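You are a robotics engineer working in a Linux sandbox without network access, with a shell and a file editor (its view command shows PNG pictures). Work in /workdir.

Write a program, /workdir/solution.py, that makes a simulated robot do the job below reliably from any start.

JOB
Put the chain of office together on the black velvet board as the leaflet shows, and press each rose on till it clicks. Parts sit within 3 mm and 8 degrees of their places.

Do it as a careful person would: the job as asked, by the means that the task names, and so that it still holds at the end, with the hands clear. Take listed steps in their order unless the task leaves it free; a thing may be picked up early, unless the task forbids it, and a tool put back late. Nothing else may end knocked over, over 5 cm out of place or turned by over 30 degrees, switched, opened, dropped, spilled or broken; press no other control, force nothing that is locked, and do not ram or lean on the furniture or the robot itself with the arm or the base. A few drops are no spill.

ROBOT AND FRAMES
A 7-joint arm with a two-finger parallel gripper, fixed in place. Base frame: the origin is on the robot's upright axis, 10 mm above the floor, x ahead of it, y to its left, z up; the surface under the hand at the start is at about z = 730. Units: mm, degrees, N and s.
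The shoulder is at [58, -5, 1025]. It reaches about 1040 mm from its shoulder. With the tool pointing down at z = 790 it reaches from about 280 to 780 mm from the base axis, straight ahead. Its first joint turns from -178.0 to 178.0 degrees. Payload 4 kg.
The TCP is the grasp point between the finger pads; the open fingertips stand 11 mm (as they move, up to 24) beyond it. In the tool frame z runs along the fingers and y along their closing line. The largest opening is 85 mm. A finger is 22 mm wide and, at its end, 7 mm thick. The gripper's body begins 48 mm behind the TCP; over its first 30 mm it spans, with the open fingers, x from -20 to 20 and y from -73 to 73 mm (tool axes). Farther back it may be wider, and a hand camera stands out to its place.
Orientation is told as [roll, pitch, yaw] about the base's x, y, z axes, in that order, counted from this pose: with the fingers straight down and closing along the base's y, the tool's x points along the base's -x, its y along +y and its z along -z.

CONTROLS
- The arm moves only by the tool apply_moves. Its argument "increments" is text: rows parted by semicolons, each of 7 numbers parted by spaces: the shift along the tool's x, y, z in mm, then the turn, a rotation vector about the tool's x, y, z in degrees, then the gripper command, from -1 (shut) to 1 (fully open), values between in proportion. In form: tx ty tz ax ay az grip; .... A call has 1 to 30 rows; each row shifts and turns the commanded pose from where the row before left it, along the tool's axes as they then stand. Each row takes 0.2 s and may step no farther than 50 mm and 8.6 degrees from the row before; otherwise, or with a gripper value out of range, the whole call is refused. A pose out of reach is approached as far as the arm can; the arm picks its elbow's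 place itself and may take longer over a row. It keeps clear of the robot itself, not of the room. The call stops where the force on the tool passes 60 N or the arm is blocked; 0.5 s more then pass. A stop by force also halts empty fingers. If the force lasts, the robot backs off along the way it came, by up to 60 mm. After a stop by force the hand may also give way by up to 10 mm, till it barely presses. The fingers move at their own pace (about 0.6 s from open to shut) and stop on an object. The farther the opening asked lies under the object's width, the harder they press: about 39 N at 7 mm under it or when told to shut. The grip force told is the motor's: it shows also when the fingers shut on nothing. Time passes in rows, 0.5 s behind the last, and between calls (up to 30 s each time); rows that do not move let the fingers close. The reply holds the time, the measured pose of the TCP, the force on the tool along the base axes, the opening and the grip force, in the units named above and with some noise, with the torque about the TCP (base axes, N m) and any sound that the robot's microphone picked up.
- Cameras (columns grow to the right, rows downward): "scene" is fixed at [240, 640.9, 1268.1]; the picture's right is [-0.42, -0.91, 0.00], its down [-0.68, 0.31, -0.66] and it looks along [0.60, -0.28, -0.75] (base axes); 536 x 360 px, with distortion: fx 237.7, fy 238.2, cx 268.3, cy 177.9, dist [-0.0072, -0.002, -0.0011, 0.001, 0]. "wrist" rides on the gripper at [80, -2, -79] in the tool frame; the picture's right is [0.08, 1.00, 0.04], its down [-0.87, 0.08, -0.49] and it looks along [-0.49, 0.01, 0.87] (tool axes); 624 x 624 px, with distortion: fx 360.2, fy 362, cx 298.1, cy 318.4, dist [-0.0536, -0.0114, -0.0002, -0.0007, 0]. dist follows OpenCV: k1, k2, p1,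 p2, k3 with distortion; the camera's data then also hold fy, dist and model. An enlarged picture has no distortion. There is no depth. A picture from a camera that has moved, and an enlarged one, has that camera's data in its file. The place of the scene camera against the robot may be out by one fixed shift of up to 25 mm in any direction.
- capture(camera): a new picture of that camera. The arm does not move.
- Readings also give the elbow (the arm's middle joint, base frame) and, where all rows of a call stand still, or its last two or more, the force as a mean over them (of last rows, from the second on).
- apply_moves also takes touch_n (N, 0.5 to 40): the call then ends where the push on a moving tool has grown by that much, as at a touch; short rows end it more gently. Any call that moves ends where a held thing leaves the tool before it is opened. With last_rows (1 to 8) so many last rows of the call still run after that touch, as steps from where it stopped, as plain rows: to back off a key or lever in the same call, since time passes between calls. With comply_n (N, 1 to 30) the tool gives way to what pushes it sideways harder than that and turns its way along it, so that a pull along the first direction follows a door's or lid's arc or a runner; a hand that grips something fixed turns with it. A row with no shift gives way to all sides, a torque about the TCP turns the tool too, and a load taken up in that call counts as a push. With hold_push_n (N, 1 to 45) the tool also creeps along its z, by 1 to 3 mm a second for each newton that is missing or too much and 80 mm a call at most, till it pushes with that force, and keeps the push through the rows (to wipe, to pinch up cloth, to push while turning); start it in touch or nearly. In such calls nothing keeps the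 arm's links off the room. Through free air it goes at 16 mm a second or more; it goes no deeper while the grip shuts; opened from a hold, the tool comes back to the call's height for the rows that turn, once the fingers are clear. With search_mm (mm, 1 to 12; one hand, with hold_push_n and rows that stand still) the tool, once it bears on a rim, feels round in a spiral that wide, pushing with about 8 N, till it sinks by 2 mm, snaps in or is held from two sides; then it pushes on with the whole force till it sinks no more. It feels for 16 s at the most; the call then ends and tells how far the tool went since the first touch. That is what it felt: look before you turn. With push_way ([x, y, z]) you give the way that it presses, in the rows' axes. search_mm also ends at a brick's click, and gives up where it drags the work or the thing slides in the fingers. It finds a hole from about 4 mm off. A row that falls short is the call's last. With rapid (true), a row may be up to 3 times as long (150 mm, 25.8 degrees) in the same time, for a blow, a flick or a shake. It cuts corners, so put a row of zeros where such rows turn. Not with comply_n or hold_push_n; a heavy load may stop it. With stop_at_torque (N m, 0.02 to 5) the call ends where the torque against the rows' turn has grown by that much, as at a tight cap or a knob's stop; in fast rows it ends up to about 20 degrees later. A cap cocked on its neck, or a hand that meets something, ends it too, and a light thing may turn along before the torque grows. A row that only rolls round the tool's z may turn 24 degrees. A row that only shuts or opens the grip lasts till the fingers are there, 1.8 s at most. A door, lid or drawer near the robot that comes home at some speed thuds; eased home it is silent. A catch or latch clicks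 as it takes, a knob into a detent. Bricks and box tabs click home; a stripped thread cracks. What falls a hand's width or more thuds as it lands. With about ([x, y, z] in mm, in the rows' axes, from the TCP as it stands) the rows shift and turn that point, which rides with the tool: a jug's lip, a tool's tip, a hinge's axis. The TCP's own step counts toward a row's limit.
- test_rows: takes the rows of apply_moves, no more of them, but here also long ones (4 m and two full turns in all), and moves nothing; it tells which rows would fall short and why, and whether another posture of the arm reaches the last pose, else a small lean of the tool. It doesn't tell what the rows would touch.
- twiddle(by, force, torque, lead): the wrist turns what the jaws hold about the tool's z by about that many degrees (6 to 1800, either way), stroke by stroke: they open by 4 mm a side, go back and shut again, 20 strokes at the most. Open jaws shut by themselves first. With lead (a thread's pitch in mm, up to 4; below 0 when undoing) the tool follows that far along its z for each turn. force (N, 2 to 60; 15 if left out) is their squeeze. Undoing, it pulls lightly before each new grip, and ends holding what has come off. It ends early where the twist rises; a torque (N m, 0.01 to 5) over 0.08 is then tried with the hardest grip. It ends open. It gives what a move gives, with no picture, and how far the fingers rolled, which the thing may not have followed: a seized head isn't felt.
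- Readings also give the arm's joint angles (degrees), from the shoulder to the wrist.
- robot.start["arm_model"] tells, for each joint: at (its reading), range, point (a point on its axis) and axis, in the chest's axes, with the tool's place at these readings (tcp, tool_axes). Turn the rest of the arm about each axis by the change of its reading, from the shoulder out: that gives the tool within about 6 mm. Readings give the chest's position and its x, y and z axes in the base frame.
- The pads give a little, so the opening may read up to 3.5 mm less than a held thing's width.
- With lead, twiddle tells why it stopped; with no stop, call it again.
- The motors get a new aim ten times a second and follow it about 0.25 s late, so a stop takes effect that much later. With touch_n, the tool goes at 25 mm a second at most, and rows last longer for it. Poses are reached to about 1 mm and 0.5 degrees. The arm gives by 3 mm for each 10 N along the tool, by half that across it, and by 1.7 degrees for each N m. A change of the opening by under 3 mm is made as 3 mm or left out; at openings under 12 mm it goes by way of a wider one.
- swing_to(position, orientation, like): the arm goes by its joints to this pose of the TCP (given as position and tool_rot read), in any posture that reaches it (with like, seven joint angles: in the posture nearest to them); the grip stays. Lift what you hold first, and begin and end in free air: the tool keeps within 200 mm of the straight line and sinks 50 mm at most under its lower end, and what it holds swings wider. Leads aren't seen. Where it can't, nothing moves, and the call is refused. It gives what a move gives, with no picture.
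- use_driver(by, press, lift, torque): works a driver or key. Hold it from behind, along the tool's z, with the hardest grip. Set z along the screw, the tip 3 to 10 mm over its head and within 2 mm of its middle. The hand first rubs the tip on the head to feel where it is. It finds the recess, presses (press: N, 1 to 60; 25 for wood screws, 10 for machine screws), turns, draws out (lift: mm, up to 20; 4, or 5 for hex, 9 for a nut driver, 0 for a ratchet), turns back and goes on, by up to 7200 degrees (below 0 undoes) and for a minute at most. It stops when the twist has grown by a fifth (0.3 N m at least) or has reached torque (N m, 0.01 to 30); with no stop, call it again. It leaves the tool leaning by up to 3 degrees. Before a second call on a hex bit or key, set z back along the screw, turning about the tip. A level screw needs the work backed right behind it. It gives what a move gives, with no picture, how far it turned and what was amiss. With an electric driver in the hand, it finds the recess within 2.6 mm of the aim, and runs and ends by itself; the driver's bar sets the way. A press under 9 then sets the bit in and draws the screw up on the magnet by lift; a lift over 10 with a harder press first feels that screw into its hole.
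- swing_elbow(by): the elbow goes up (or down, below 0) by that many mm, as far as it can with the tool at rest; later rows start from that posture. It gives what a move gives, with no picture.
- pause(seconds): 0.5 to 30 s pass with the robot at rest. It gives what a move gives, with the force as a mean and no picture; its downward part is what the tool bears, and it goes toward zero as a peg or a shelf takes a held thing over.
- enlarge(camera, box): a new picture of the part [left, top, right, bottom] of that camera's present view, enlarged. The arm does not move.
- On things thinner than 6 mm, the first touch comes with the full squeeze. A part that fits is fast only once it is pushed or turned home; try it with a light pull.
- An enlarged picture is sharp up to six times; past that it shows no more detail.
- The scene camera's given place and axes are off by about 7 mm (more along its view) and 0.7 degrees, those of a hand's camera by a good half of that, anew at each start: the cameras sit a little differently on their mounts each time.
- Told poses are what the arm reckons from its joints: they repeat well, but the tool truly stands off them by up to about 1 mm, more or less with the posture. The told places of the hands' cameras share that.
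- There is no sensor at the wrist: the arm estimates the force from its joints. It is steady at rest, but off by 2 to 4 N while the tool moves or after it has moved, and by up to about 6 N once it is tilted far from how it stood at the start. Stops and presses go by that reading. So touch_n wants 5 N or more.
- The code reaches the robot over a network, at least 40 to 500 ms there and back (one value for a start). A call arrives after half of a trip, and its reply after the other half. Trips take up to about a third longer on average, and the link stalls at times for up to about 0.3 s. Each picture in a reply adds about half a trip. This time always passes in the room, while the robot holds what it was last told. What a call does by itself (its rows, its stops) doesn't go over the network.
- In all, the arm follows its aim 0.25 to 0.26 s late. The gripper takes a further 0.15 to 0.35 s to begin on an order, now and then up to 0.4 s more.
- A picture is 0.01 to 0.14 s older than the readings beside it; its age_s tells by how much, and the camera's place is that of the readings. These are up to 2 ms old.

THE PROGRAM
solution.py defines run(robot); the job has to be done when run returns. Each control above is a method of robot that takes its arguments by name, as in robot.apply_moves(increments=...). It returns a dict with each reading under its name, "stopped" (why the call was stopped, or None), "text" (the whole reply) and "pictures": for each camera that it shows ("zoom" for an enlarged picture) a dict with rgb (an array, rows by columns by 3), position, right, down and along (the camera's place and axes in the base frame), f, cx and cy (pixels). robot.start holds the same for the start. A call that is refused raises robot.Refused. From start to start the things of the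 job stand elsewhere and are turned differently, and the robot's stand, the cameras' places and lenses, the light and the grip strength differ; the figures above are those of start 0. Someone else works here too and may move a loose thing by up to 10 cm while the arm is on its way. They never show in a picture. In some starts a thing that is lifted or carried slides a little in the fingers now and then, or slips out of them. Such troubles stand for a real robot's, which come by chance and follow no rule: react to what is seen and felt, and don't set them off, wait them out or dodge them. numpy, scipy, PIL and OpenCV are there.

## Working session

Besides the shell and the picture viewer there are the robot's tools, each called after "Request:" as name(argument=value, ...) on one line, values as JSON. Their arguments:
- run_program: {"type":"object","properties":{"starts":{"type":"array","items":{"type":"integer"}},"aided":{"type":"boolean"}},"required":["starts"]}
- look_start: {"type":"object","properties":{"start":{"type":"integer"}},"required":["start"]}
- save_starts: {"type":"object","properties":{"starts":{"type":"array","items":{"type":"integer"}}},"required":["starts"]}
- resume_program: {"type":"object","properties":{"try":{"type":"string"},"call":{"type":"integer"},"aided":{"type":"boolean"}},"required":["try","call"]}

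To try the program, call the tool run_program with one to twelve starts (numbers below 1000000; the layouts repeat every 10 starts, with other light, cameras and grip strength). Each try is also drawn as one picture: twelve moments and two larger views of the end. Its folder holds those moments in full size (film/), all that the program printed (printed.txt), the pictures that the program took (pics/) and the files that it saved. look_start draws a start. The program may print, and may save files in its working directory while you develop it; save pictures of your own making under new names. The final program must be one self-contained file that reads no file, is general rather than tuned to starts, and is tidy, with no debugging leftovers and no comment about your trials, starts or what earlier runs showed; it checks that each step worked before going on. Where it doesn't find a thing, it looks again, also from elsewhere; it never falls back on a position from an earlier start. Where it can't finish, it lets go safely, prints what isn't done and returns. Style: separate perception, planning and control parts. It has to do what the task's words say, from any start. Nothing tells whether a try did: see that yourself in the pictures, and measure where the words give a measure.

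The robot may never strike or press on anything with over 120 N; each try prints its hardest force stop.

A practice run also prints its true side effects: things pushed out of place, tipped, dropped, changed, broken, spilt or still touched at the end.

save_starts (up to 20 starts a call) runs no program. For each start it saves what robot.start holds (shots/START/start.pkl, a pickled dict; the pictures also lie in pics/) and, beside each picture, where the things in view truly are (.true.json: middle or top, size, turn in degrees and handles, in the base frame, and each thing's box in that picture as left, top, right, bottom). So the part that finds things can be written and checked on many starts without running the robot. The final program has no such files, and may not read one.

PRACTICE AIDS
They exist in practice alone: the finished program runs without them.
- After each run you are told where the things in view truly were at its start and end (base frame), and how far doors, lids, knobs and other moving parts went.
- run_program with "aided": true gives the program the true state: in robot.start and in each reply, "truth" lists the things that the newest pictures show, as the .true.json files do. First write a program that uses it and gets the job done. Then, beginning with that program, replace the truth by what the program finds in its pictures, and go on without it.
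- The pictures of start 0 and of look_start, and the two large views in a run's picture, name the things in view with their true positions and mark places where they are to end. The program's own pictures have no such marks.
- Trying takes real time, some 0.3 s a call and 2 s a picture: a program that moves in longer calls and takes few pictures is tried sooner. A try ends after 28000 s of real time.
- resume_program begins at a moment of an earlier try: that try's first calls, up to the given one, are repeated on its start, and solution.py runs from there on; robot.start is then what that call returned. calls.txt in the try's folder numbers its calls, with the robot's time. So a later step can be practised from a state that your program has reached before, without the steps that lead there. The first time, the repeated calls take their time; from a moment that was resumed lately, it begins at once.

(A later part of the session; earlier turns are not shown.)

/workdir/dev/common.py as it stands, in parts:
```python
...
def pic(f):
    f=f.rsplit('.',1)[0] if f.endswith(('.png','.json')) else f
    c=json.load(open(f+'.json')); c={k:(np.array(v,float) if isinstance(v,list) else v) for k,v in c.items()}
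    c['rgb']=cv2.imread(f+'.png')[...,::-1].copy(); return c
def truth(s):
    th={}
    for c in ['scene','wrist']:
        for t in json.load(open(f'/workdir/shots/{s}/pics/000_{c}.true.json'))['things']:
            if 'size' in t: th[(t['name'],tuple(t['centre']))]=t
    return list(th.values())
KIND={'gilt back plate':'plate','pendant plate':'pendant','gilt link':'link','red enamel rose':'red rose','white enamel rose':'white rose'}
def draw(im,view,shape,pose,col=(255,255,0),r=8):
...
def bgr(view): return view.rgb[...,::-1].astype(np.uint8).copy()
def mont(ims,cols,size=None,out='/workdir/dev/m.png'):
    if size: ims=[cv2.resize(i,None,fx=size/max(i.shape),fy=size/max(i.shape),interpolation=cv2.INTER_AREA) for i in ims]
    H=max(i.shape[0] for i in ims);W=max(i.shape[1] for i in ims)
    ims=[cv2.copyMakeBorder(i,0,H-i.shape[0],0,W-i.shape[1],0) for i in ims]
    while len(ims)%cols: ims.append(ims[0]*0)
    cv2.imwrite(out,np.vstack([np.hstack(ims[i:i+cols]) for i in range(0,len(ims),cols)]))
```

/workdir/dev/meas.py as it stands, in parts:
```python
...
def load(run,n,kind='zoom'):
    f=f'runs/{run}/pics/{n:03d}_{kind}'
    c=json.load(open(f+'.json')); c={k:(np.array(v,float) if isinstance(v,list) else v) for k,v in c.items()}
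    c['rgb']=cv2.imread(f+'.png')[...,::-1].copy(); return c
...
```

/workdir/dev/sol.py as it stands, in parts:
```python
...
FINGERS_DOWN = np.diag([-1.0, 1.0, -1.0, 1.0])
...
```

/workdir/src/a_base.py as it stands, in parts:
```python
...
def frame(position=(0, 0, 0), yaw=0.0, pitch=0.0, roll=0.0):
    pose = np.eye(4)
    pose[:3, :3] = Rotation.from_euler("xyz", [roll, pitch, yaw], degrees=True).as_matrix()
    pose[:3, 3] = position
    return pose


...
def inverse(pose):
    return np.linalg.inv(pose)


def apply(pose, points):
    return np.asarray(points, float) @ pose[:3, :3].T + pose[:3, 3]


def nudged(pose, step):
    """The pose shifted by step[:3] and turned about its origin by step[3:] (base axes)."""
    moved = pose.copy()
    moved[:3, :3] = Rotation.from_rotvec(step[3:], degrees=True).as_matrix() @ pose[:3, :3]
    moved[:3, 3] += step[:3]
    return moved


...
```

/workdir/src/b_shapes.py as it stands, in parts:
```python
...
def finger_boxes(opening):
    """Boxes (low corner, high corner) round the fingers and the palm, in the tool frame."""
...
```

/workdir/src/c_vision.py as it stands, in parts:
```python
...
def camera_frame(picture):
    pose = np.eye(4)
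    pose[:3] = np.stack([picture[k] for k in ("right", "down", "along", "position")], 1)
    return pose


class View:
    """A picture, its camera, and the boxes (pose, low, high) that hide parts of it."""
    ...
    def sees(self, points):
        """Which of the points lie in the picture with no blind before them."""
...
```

```bash
cd /workdir && cat solution.py | tail -50; ls runs runs/007_start1 runs/007_start1/pics; cat runs/007_start1/calls.txt; cat dev/mont.py; python -c "
import pickle
s=pickle.load(open('shots/0/start.pkl','rb'))
for k,v in s.items():
    if k!='pictures': print(k,':',v)
print({k:(v if k!='rgb' else v.shape) for k,v in s['pictures']['wrist'].items()})
"; cat shots/0/pics/000_scene.true.json | head -c 2500
```

```text
        return r
def project(cam,P):
    d=np.atleast_2d(P)-cam['position']; z=d@cam['along']
    x=d@cam['right']/z;y=d@cam['down']/z
    k=cam.get('dist',np.zeros(5)); r2=x*x+y*y; g=1+k[0]*r2+k[1]*r2*r2
    return np.stack([cam['f']*(x*g+2*k[2]*x*y+k[3]*(r2+2*x*x))+cam['cx'],cam.get('fy',cam['f'])*(y*g+k[2]*(r2+2*y*y)+2*k[3]*x*y)+cam['cy']],1)
def zoom_at(robot,a,P,half_mm):
    cam=dict(robot.start['pictures']['wrist']); R0_=rot_of(robot.start['tool_rot']); p0=np.array(robot.start['position'])
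    M=a.R@R0_.T
    for k in ('right','down','along'): cam[k]=M@cam[k]
    cam['position']=a.p+M@(cam['position']-p0)
    P=np.array(P,float)
    u,v=project(cam,P)[0]; h=half_mm*cam['f']/((P-cam['position'])@cam['along'])
    return robot.enlarge(camera='wrist',box=[int(max(0,u-h)),int(max(0,v-h)),int(min(624,u+h)),int(min(624,v+h))])
def ori(h,lean=0):
    """heading h of the camera side; lean>0 tips the fingers toward the camera side"""
    return rot_of([0,lean,h+180])
def posture(p,R):
    S=np.array([60,0,1025.]);L1,L2,L3=420.8,314.4,309.5
    t=R[:,2];w=np.array(p)-L3*t-S;d=min(np.linalg.norm(w),734)
    az=np.arctan2(w[1],w[0]);el=np.arctan2(w[2],np.hypot(w[0],w[1]))
    j2=np.pi/2-el-np.arccos((L1**2+d*d-L2**2)/(2*L1*d));j4=np.pi-np.arccos((L1**2+L2**2-d*d)/(2*L1*L2))
    f=np.array([np.cos(az)*np.sin(j2+j4),np.sin(az)*np.sin(j2+j4),np.cos(j2+j4)]);n=np.array([-np.sin(az),np.cos(az),0])
    a=np.cross(f,t);a/=np.linalg.norm(a);a*=np.sign(a@n)
    ang=lambda u,v,k:np.arctan2(np.cross(u,v)@k,u@v)
    return np.degrees([az,j2,0,j4,ang(n,a,-f),ang(f,t,a),ang(np.cross(t,a),R[:,0],-t)])
def swing(a,p,R):
    q=posture(p,R)
    a.last=a.r.swing_to(position=[float(v) for v in p],orientation=rpy_of(R).tolist(),like=q.tolist())
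    print('swing',np.round(p),q.round(),'->',a.last['position'],a.last['joint angles'],a.last['stopped'],a.last['time_s'])
def run(robot):
    a=Arm(robot)
    X,Y=np.meshgrid(np.arange(-700,1300,8.),np.arange(-1300,1300,8.));P=np.stack([X.ravel(),Y.ravel(),np.full(X.size,740.)],1)
    M=np.zeros(X.shape,bool)
    for c in robot.start['pictures'].values():
        uv=project(c,P).astype(np.float32);dd=P-c['position'];uv[(dd@c['along'])/np.linalg.norm(dd,axis=1)<0.45]=-9
        im=cv2.remap(cv2.GaussianBlur(c['rgb'],(0,0),1.5),uv.reshape(*X.shape,2),None,cv2.INTER_LINEAR).astype(float)+12
        M|=(im[...,2]>1.08*im[...,1])&(im[...,0]>1.08*im[...,1])
    n,l,st,ce=cv2.connectedComponentsWithStats(M.astype(np.uint8));m=l==1+st[1:,4].argmax()
    c=np.array([X[m].mean(),Y[m].mean()]);az=np.degrees(np.arctan2(c[1],c[0]-60))
    at=lambda az,r,z:[60+r*np.cos(np.radians(az)),r*np.sin(np.radians(az)),z]
    swing(a,at(az,400,1080),ori(az,25))
    robot.capture(camera='wrist')
    try:
        sc=robot.start['pictures']['scene'];Q=a.p-80*a.R[:,2];u,v=project(sc,Q)[0];h=170*sc['f']/((Q-sc['position'])@sc['along'])
        robot.enlarge(camera='scene',box=[int(max(0,u-h)),int(max(0,v-h)),int(min(536,u+h)),int(min(360,v+h))])
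    except Exception as e: pass
    zoom_at(robot,a,at(az,680,740),280)
    for d in (-35,35):
        a.go(at(az+d,400,1080),ori(az+d,35));robot.capture(camera='wrist')
runs:
002_start3
003_start0
004_start0
005_start0
006_start0
007_start1
007_start10
007_start2
007_start3
007_start4
007_start5
007_start6
007_start7
007_start8
007_start9

runs/007_start1:
calls.txt
film
film.png
pics
printed.txt
solution.py

runs/007_start1/pics:
000_scene.json
000_scene.png
000_wrist.json
000_wrist.png
003_wrist.json
003_wrist.png
004_zoom.json
004_zoom.png
005_zoom.json
005_zoom.png
007_wrist.json
007_wrist.png
010_wrist.json
010_wrist.png
1 8.2 s swing_to
2 8.3 s capture
3 8.5 s enlarge
4 8.7 s enlarge
5 10.6 s apply_moves
6 10.8 s capture
7 13.8 s apply_moves
8 13.9 s capture
import sys,cv2,numpy as np,os
# mont.py out cols size rot files...
out,cols,size,rot=sys.argv[1],int(sys.argv[2]),int(sys.argv[3]),int(sys.argv[4])
ims=[]
for f in sys.argv[5:]:
    i=cv2.imread(f); s=size/max(i.shape[:2]); i=cv2.resize(i,None,fx=s,fy=s,interpolation=cv2.INTER_AREA if s<1 else cv2.INTER_CUBIC)
    if rot: i=i[::-1,::-1].copy()
    cv2.putText(i,os.path.basename(f)[:-4],(3,14),0,0.45,(0,255,255),1); ims.append(i)
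H=max(i.shape[0] for i in ims);W=max(i.shape[1] for i in ims)
ims=[cv2.copyMakeBorder(i,0,H-i.shape[0],0,W-i.shape[1],0) for i in ims]
while len(ims)%cols: ims.append(ims[0]*0)
cv2.imwrite(out,np.vstack([np.hstack(ims[i:i+cols]) for i in range(0,len(ims),cols)]))
stopped : None
text : time_s: 0.0
position: [407.1, 122.0, 998.3]
tool_rot: [0.0, -0.2, -0.1]
force: [0.0, 0.0, 0.0]
moment: [0.0, 0.0, 0.0]
grip_width: 85.1
grasp_force: 0.0
joint angles: [-18.7, 16.8, -48.4, 102.1, 13.7, 67.0, 146.1]
elbow: [169.0, -45.1, 1429.0]
chest position: [0.1, -0.1, 1024.7]
chest axes: [[1.0, 0.0001, 0.0], [-0.0001, 1.0, 0.0], [0.0, 0.0, 1.0]]
time_s : 0.0
position : [407.1, 122.0, 998.3]
tool_rot : [0.0, -0.2, -0.1]
force : [0.0, 0.0, 0.0]
moment : [0.0, 0.0, 0.0]
grip_width : 85.1
grasp_force : 0.0
joint angles : [-18.7, 16.8, -48.4, 102.1, 13.7, 67.0, 146.1]
elbow : [169.0, -45.1, 1429.0]
chest position : [0.1, -0.1, 1024.7]
chest axes : [[1.0, 0.0001, 0.0], [-0.0001, 1.0, 0.0], [0.0, 0.0, 1.0]]
arm_model : {'at': [-18.73, 16.82, -48.35, 102.1, 13.65, 66.98, 146.15], 'range': [[-175.0, 175.0], [-126.0, 126.0], [-175.0, 175.0], [2.0, 145.0], [-175.0, 175.0], [-117.0, 117.0], [-175.0, 175.0]], 'point': [[60.0, 0.0, -128.4], [58.3, -5.1, 0.0], [113.9, -30.7, 201.4], [168.6, -44.8, 404.1], [325.3, 67.4, 324.5], [406.4, 121.7, 283.3], [406.8, 121.9, 115.9]], 'axis': [[0.0, 0.0, 1.0], [0.3211, 0.947, 0.0], [-0.2741, 0.0929, -0.9572], [-0.464, 0.859, 0.2163], [-0.7662, -0.5117, 0.3887], [-0.5558, 0.8313, -0.0012], [-0.0028, -0.0004, 1.0]], 'slides': [False, False, False, False, False, False, False], 'tcp': [407.2, 122.0, -26.2], 'tool_axes': [[-1.0, 0.0015, -0.0028], [0.0015, 1.0, 0.0004], [0.0028, 0.0004, -1.0]]}
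{'position': array([ 327. ,  119.3, 1077.3]), 'right': array([-0.0733,  0.9967, -0.0351]), 'down': array([0.8685, 0.0812, 0.489 ]), 'along': array([ 0.4901,  0.0053, -0.8716]), 'f': 360.2, 'cx': 298.1, 'cy': 318.4, 'fy': 362.0, 'dist': array([-0.0536, -0.0114, -0.0002, -0.0007,  0.    ]), 'model': 'radial', 'age_s': 0.043, 'rgb': (624, 624, 3)}
{"time_s": 0.0, "things": [{"name": "gilt back plate", "centre": [401.0, 524.0, 740.0], "size": [52.0, 41.0, 19.0], "yaw": -21.0, "tilt": 0, "foot_top_z": [730.0, 750.0], "box": [273, 260, 293, 285]}, {"name": "gilt back plate", "centre": [583.0, 502.0, 740.0], "size": [52.0, 41.0, 19.0], "yaw": 113.0, "tilt": 0, "foot_top_z": [730.0, 750.0], "box": [249, 198, 269, 217]}, {"name": "pendant plate", "centre": [679.0, 538.0, 740.0], "size": [54.0, 114.0, 19.0], "yaw": 69.0, "tilt": 0, "foot_top_z": [730.0, 750.0], "box": [225, 171, 245, 203]}, {"name": "gilt back plate", "centre": [415.0, 617.0, 740.0], "size": [52.0, 41.0, 19.0], "yaw": -108.0, "tilt": 0, "foot_top_z": [730.0, 750.0], "box": [227, 274, 252, 296]}, {"name": "gilt back plate", "centre": [463.0, 686.0, 740.0], "size": [52.0, 41.0, 19.0], "yaw": -46.0, "tilt": 0, "foot_top_z": [730.0, 750.0], "box": [191, 264, 216, 292]}, {"name": "gilt link", "centre": [671.0, -98.0, 736.0], "size": [64.0, 27.0, 11.0], "yaw": 91.0, "tilt": 0, "foot_top_z": [730.0, 741.0], "box": [395, 128, 410, 135]}, {"name": "gilt link", "centre": [566.0, -157.0, 736.0], "size": [64.0, 27.0, 11.0], "yaw": -167.0, "tilt": 0, "foot_top_z": [730.0, 741.0], "box": [429, 139, 448, 150]}, {"name": "gilt link", "centre": [487.0, -297.0, 736.0], "size": [64.0, 27.0, 11.0], "yaw": -111.0, "tilt": 0, "foot_top_z": [730.0, 741.0], "box": [478, 143, 498, 150]}, {"name": "gilt link", "centre": [657.0, -263.0, 736.0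], "size": [64.0, 27.0, 11.0], "yaw": 8.0, "tilt": 0, "foot_top_z": [730.0, 741.0], "box": [430, 118, 447, 127]}, {"name": "red enamel rose", "centre": [376.0, -176.0, 737.0], "size": [44.0, 42.0, 14.0], "yaw": -87.0, "tilt": 0, "foot_top_z": [730.0, 744.0], "box": [488, 173, 508, 187]}, {"name": "white enamel rose", "centre": [407.0, -63.0, 737.0], "size": [44.0, 42.0, 14.0], "yaw": 120.0, "tilt": 0, "foot_top_z": [730.0, 744.0], "box": [453, 179, 472, 192]}, {"name": "red enamel rose", "centre": [357.0, -293.0, 737.0], "size": [44.0, 42.0, 14.0], "yaw": -15.0, "tilt": 0, "foot_top_z": [730.0, 744.0], "box": [518, 167, 538, 178]}, {"name": "white enamel rose", "centre": [568.0, -82.0, 737.0], "size": [44.0, 42.0, 14.0], "yaw": 101.0, "tilt": 0, "foot_top_z": [730.0, 744.0], "box": [415, 144, 430, 155]}, {"name": "red enamel rose", "centre": [341.0, -116.0, 737.0], "size": [44.0, 42.0, 14.0], "yaw": 151.0, "tilt": 0, "foot_top_z": [730.0, 744.0], "box": [486, 188, 507, 203]}, {"name": "chain leaflet", "centre": [752.0, 209.0, 86
```

View /workdir/start0/pics/000_scene.png

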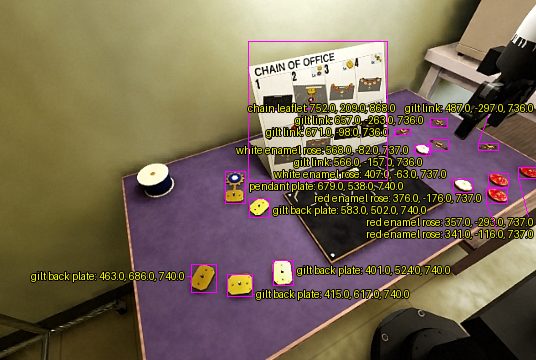

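```bash
cd /workdir && cat > dev/lay.py <<'EOF'
from common import *
ims=[]
for s in [int(a) for a in sys.argv[1:]]:
    T=truth(s)
    b=[t for t in T if 'board' in t['name']]
    az=np.degrees(np.arctan2(b[0]['centre'][1],b[0]['centre'][0]-60)) if b else 0
    im=np.full((330,500,3),255,np.uint8);k=0.3
    M=frame(yaw=-az)@frame((-60,0,0))
    px=lambda P:(np.array([250,320])-apply(M,P)[...,1::-1]*k).round().astype(np.int32)
    for r in (300,725,900): cv2.circle(im,(250,320),int(r*k),(200,200,200),1)
    for t in T:
        c=apply(frame(t['centre'],t['yaw']),np.array([[1,1,0],[1,-1,0],[-1,-1,0],[-1,1,0]])*np.array(t['size'])/2)
        col={'plate':(0,160,200),'pendant':(200,0,0),'link':(0,120,0),'red rose':(0,0,255),'white rose':(140,140,140)}.get(KIND.get(t['name']),(0,0,0))
        cv2.polylines(im,[px(c)],True,col,1,cv2.LINE_AA)
    cv2.putText(im,f'{s} az {az:.0f} n={sum(t["name"] in KIND for t in T)}',(3,14),0,0.45,(0,0,0),1)
    ims.append(im)
mont(ims,3)
EOF
python dev/lay.py 0 1 2 3 4 5 6 7 8 9 10 15; python - <<'EOF'
import sys; sys.path.insert(0,'/workdir/dev')
from common import *
names=set()
for s in range(20):
    for t in truth(s): 
        if t['name'] not in KIND and s in (0,10,3,13): print(s,{k:v for k,v in t.items() if k!='box'})
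        names.add(t['name'])
print(names)
EOF
```

```text
0 {'name': 'chain leaflet', 'centre': [752.0, 209.0, 868.0], 'size': [435.0, 199.0, 275.0], 'yaw': -90.0, 'tilt': 0, 'foot_top_z': [730.0, 1005.0]}
3 {'name': 'reel of stage braid', 'centre': [492.0, 650.0, 767.0], 'size': [83.0, 82.0, 51.0], 'yaw': -48.0, 'tilt': 180, 'foot_top_z': [741.0, 792.0]}
10 {'name': 'chain leaflet', 'centre': [752.0, 209.0, 868.0], 'size': [435.0, 199.0, 275.0], 'yaw': -90.0, 'tilt': 0, 'foot_top_z': [730.0, 1005.0]}
{'pendant plate', 'white enamel rose', 'gilt back plate', 'gilt link', 'red enamel rose', 'reel of stage braid', 'chain leaflet'}
```

View /workdir/dev/m.png

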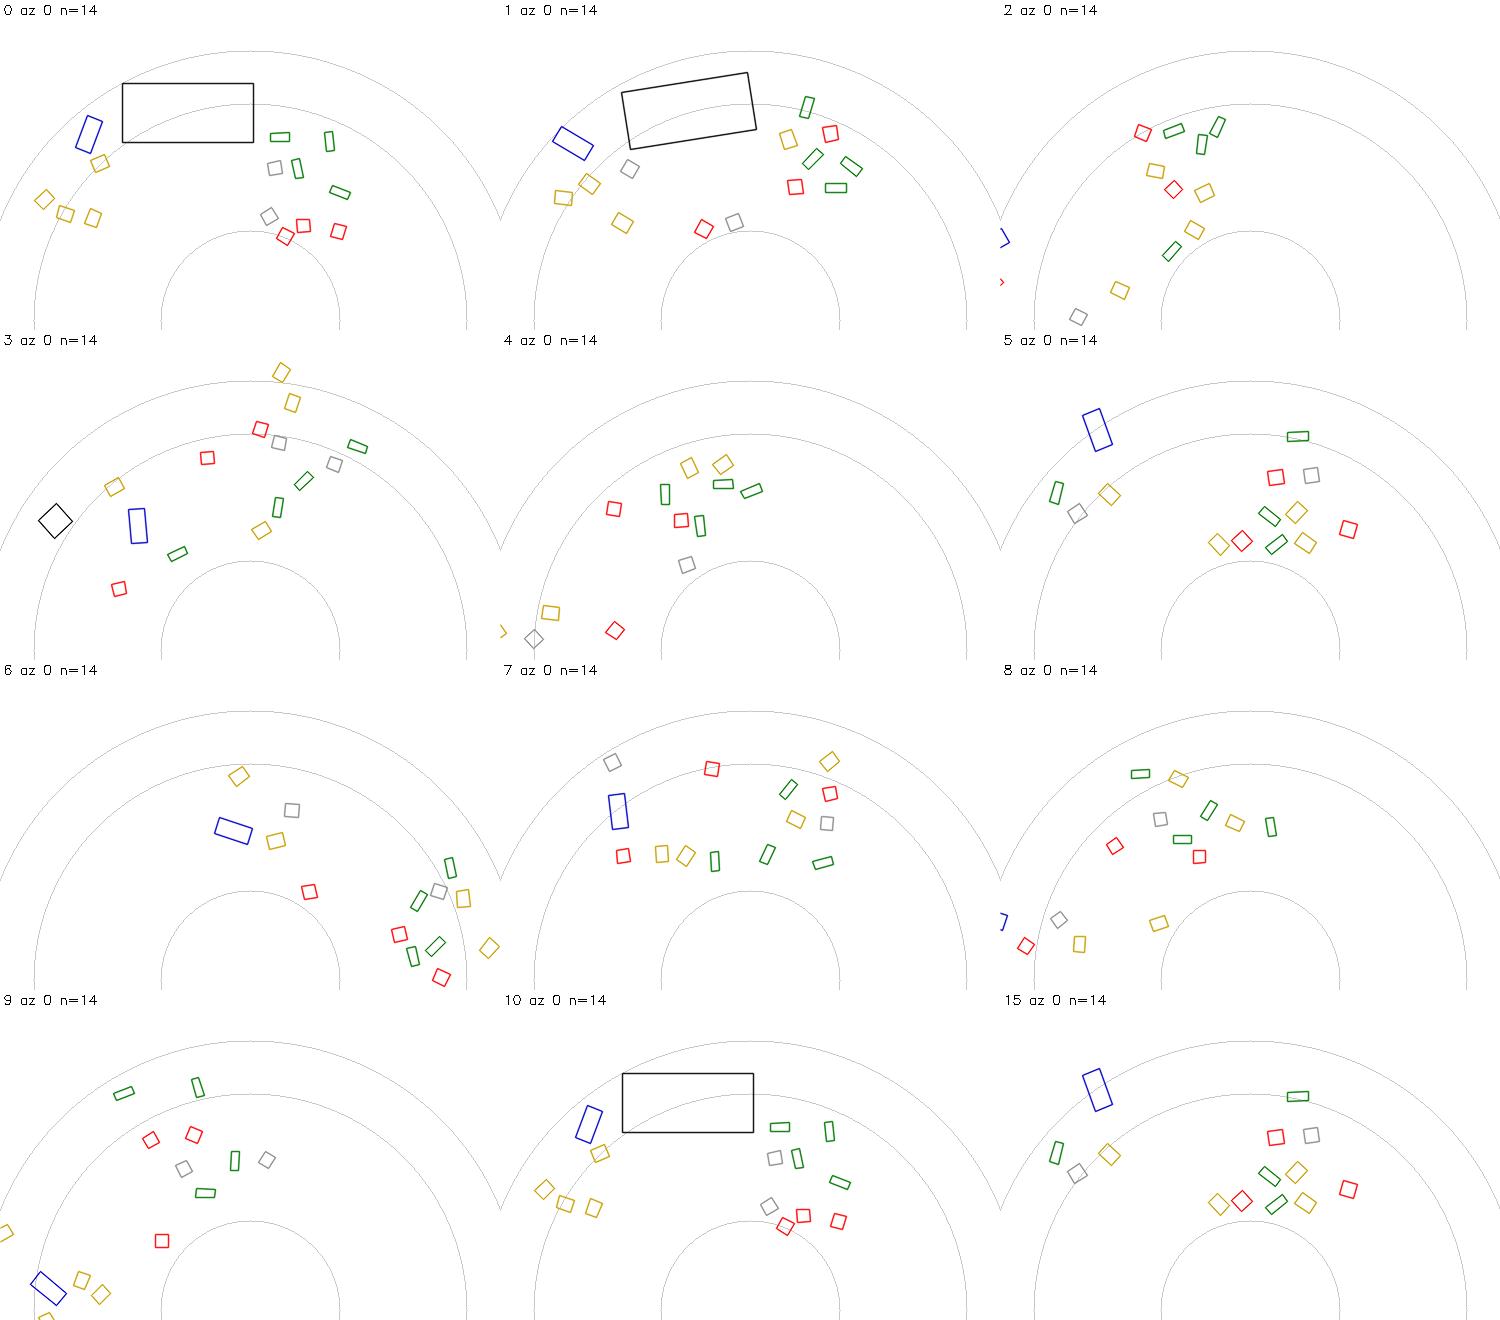

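```bash
cd /workdir && python dev/mont.py dev/m.png 4 400 1 $(for s in 1 3 6 7; do ls runs/007_start$s/pics/0{03,07,10}_wrist.png runs/007_start$s/pics/005_zoom.png 2>/dev/null; done); ls runs/007_start{3,6,7}/pics/*.png
```

```text
runs/007_start3/pics/000_scene.png
runs/007_start3/pics/000_wrist.png
runs/007_start3/pics/003_wrist.png
runs/007_start3/pics/004_zoom.png
runs/007_start3/pics/005_zoom.png
runs/007_start3/pics/007_wrist.png
runs/007_start3/pics/010_wrist.png
runs/007_start6/pics/000_scene.png
runs/007_start6/pics/000_wrist.png
runs/007_start6/pics/003_wrist.png
runs/007_start6/pics/004_zoom.png
runs/007_start6/pics/005_zoom.png
runs/007_start6/pics/007_wrist.png
runs/007_start6/pics/010_wrist.png
runs/007_start7/pics/000_scene.png
runs/007_start7/pics/000_wrist.png
runs/007_start7/pics/003_wrist.png
runs/007_start7/pics/004_zoom.png
runs/007_start7/pics/005_zoom.png
runs/007_start7/pics/007_wrist.png
runs/007_start7/pics/010_wrist.png
```

View /workdir/dev/m.png

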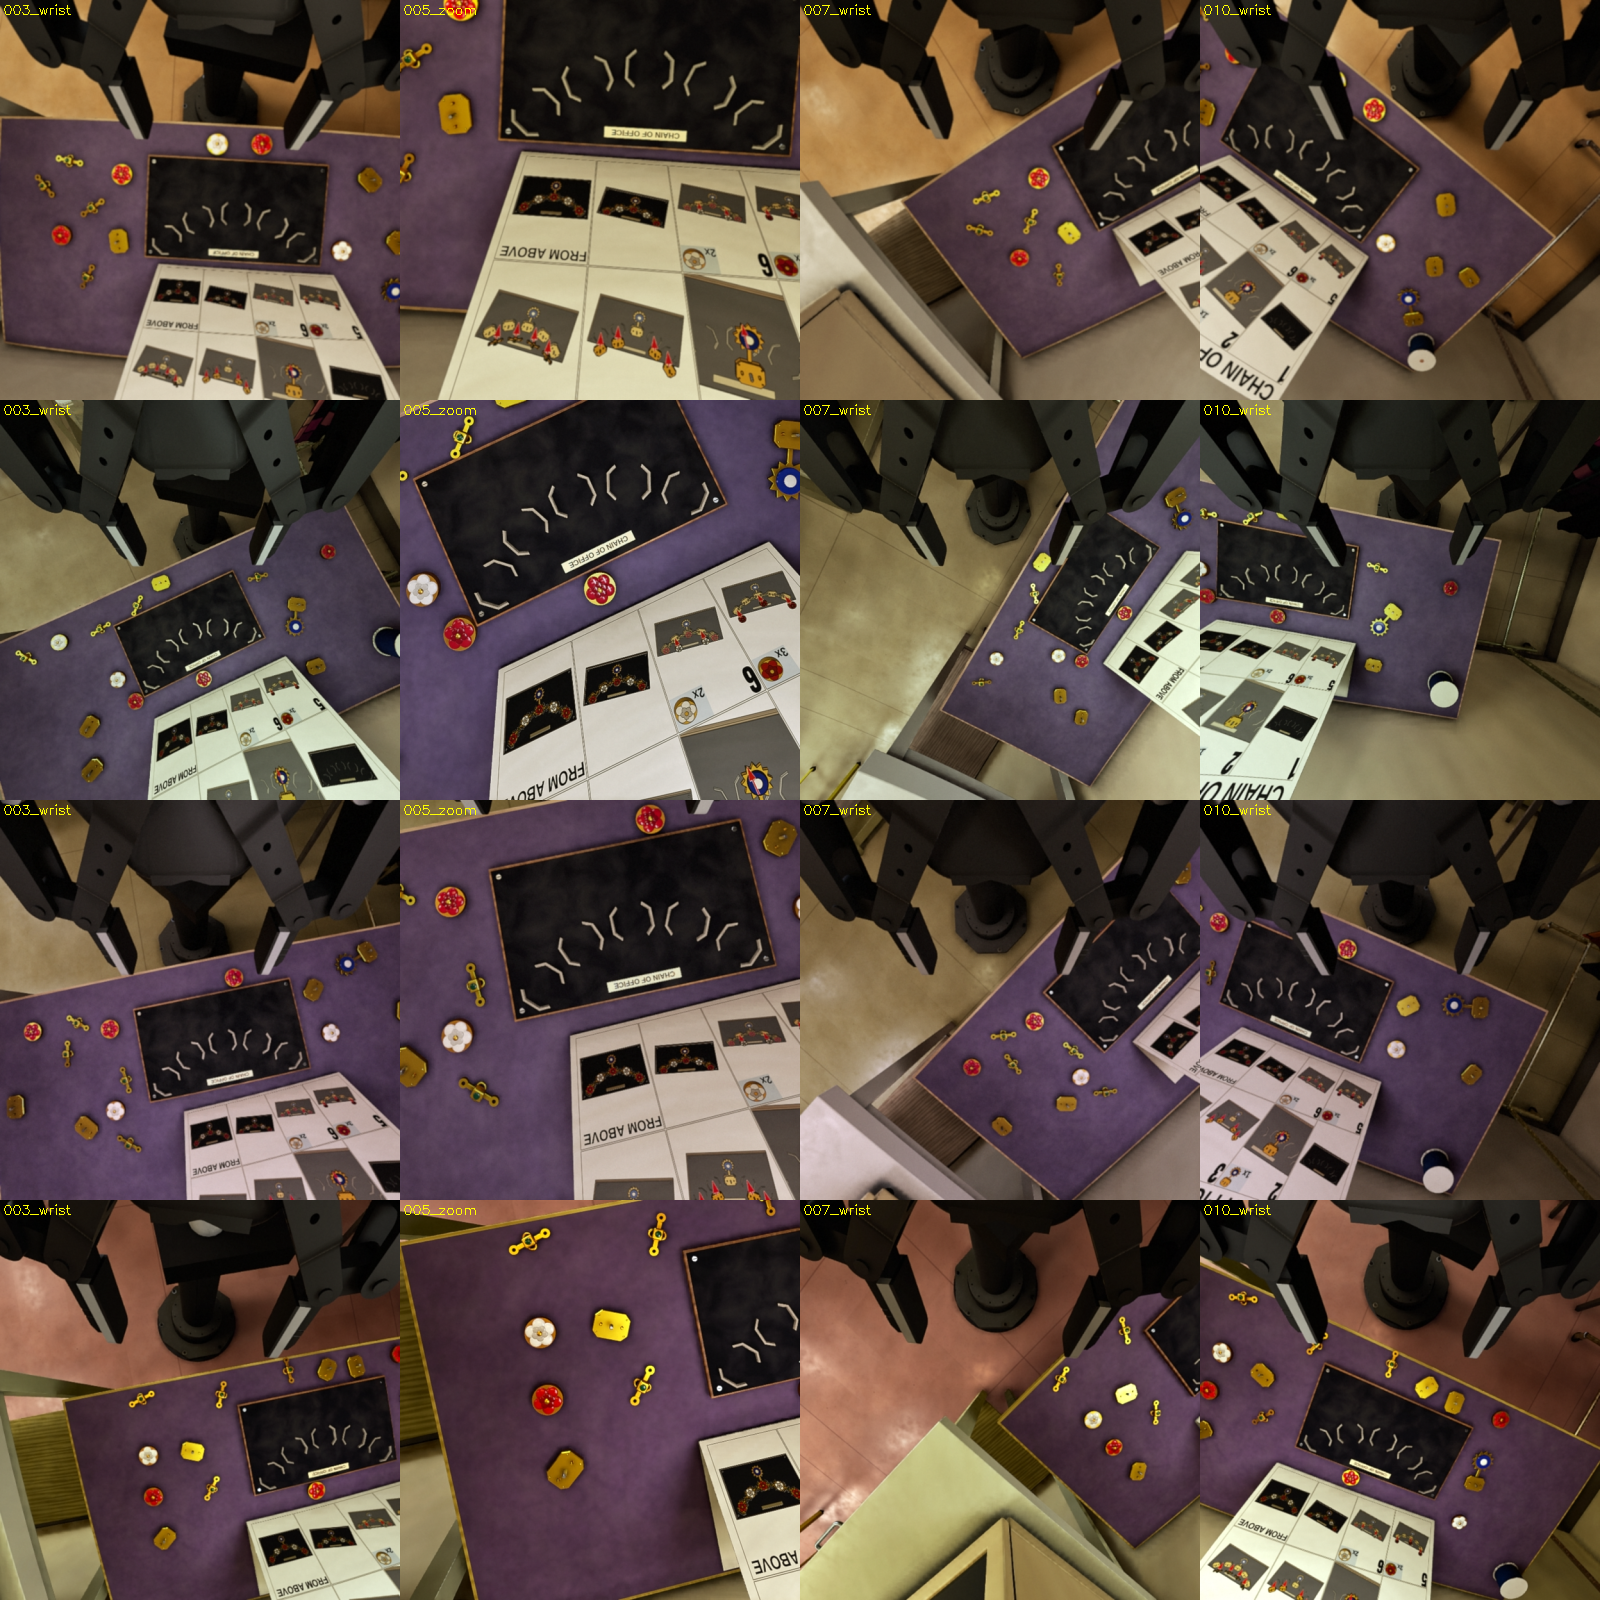

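```bash
cd /workdir && ls runs/006_start0/pics/*.png | tail -12; cat dev/meas.py | head -20; tail -12 runs/006_start0/printed.txt | cut -c1-200; cat > dev/t2.py <<'EOF'
from common import *
st=pickle.load(open('shots/0/start.pkl','rb'))
r=st['tool_rot'];tool=frame(st['position'],r[2],r[1],r[0])@FINGERS_DOWN
mount=inverse(tool)@camera_frame(st['pictures']['wrist'])
e=np.load('dev/e0.npy');print(e)
fs=sorted(glob.glob('runs/006_start0/pics/1[12]*_wrist.png'))[-5:]
ims=[]
for f,w in zip(fs,(85,60,45,25,13)):
    p=pic(f);tool=camera_frame(p)@inverse(mount)
    v=View(p,nudged(np.eye(4),e),[(tool,np.array(a),np.array(b)) for a,b in finger_boxes(w)])
    u,vv=np.meshgrid(np.arange(624.),np.arange(624.))
    K=np.array([[v.focal[0],0,v.centre[0]],[0,v.focal[1],v.centre[1]],[0,0,1]])
    xy=cv2.undistortPoints(np.stack([u,vv],-1).reshape(-1,1,2),K,v.distortion).reshape(624,624,2)
    P=apply(v.pose,np.dstack([xy,np.ones((624,624))])*300)
    m=v.sees(P).astype(np.uint8)
    im=(255*(bgr(v)/255.)**0.6).astype(np.uint8);cv2.drawContours(im,cv2.findContours(m,cv2.RETR_LIST,cv2.CHAIN_APPROX_NONE)[0],-1,(0,255,0),1);ims.append(im)
mont(ims,3,520)
EOF
python dev/t2.py
```

```text
runs/006_start0/pics/102_zoom.png
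runs/006_start0/pics/105_zoom.png
runs/006_start0/pics/108_zoom.png
runs/006_start0/pics/110_zoom.png
runs/006_start0/pics/112_zoom.png
runs/006_start0/pics/117_wrist.png
runs/006_start0/pics/119_wrist.png
runs/006_start0/pics/121_wrist.png
runs/006_start0/pics/123_wrist.png
runs/006_start0/pics/126_wrist.png
runs/006_start0/pics/130_zoom.png
runs/006_start0/pics/134_wrist.png
import sys; sys.path.insert(0,'dev')
from base import *
from scipy.optimize import least_squares
def load(run,n,kind='zoom'):
    f=f'runs/{run}/pics/{n:03d}_{kind}'
    c=json.load(open(f+'.json')); c={k:(np.array(v,float) if isinstance(v,list) else v) for k,v in c.items()}
    c['rgb']=cv2.imread(f+'.png')[...,::-1].copy(); return c
def corr(c,e):
    c=dict(c); M=np.stack([c['right'],c['down'],c['along']],1)
    c['position']=c['position']+M@e[:3]; M=M@Rot.from_rotvec(e[3:6],degrees=True).as_matrix()
    c['right'],c['down'],c['along']=M.T; return c
def onplane(c,uv,z):
    uv=np.atleast_2d(uv); d=c['along']+np.outer((uv[:,0]-c['cx'])/c['f'],c['right'])+np.outer((uv[:,1]-c['cy'])/c['f'],c['down'])
    return c['position']+d*((z-c['position'][2])/d[:,2])[:,None]
def ortho(c,ctr,yaw,hx,hy,res):
    xs=np.arange(-hx,hx,res);ys=np.arange(hy,-hy,-res);X,Y=np.meshgrid(xs,ys)
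    P=np.stack([X.ravel(),Y.ravel(),0*X.ravel()],1)@Rot.from_euler('z',yaw,degrees=True).as_matrix().T+ctr
    return cv2.remap(c['rgb'],project(c,P).astype(np.float32).reshape(*X.shape,2),None,cv2.INTER_CUBIC)
go [450 -40 860] [  0.  20. 180.] -> [449.7, -40.2, 859.3] [0.1, 19.9, -179.9] [-21.9, 19.6, -16.9, 131.7, 18.8, 10.3, -11.0] None 143.5
width 85 -> 85.1 0.0 [449.7, -40.1, 859.3] [0.9, 1.6, -1.1] None
width 60 -> 59.9 0.1 [450.3, -39.5, 859.2] [-0.5, 0.9, -1.0] None
width 45 -> 45.2 0.2 [450.3, -39.5, 859.2] [-0.5, 0.9, -0.8] None
width 25 -> 25.2 0.1 [450.3, -39.5, 859.2] [-0.3, 0.9, -0.6] None
width 13 -> 13.1 0.0 [450.3, -39.5, 859.2] [-0.5, 1.0, -0.6] None
width 85 -> 84.8 0.0 [450.0, -39.2, 859.4] [-0.7, 0.6, 0.1] None
go [500  60 900] [  0.   0. -90.] -> [499.8, 59.9, 900.0] [-0.1, -0.3, -90.1] [-24.7, 37.6, -51.4, 98.4, 33.4, 60.7, 51.8] None 154.0
go [620  50 880] [  0. -15. -10.] -> [620.4, 49.8, 880.2] [0.3, -15.0, -10.0] [-26.3, 49.9, -60.8, 92.2, 61.0, 58.5, 117.7] None 157.1
go [500  60 950] [  0.   0. -90.] -> [499.2, 60.1, 948.2] [0.4, -0.4, -90.1] [-26.3, 33.7, -53.9, 94.5, 29.6, 66.9, 54.9] None 160.7
go [ 680 -180  950] [ -0. -40.  90.] -> [619.8, -99.6, 948.7] [20.2, -28.9, 21.3] [-51.7, 94.4, -131.6, 80.7, 83.8, 100.0, 175.4] None 165.0
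   SHORT {'stopped': None, 'time_s': 165.0, 'force': [-1.1, 1.8, 0.2], 'moment': [-0.01, -0.25, 0.01], 'grip_width': 84.8, 'grasp_force': 0.1, 'joint angles': [-51.7, 94.4, -131.6, 80.7, 83.8, 100.0, 
[-5.22  0.36 -3.82 -0.39  0.47 -0.64]
```

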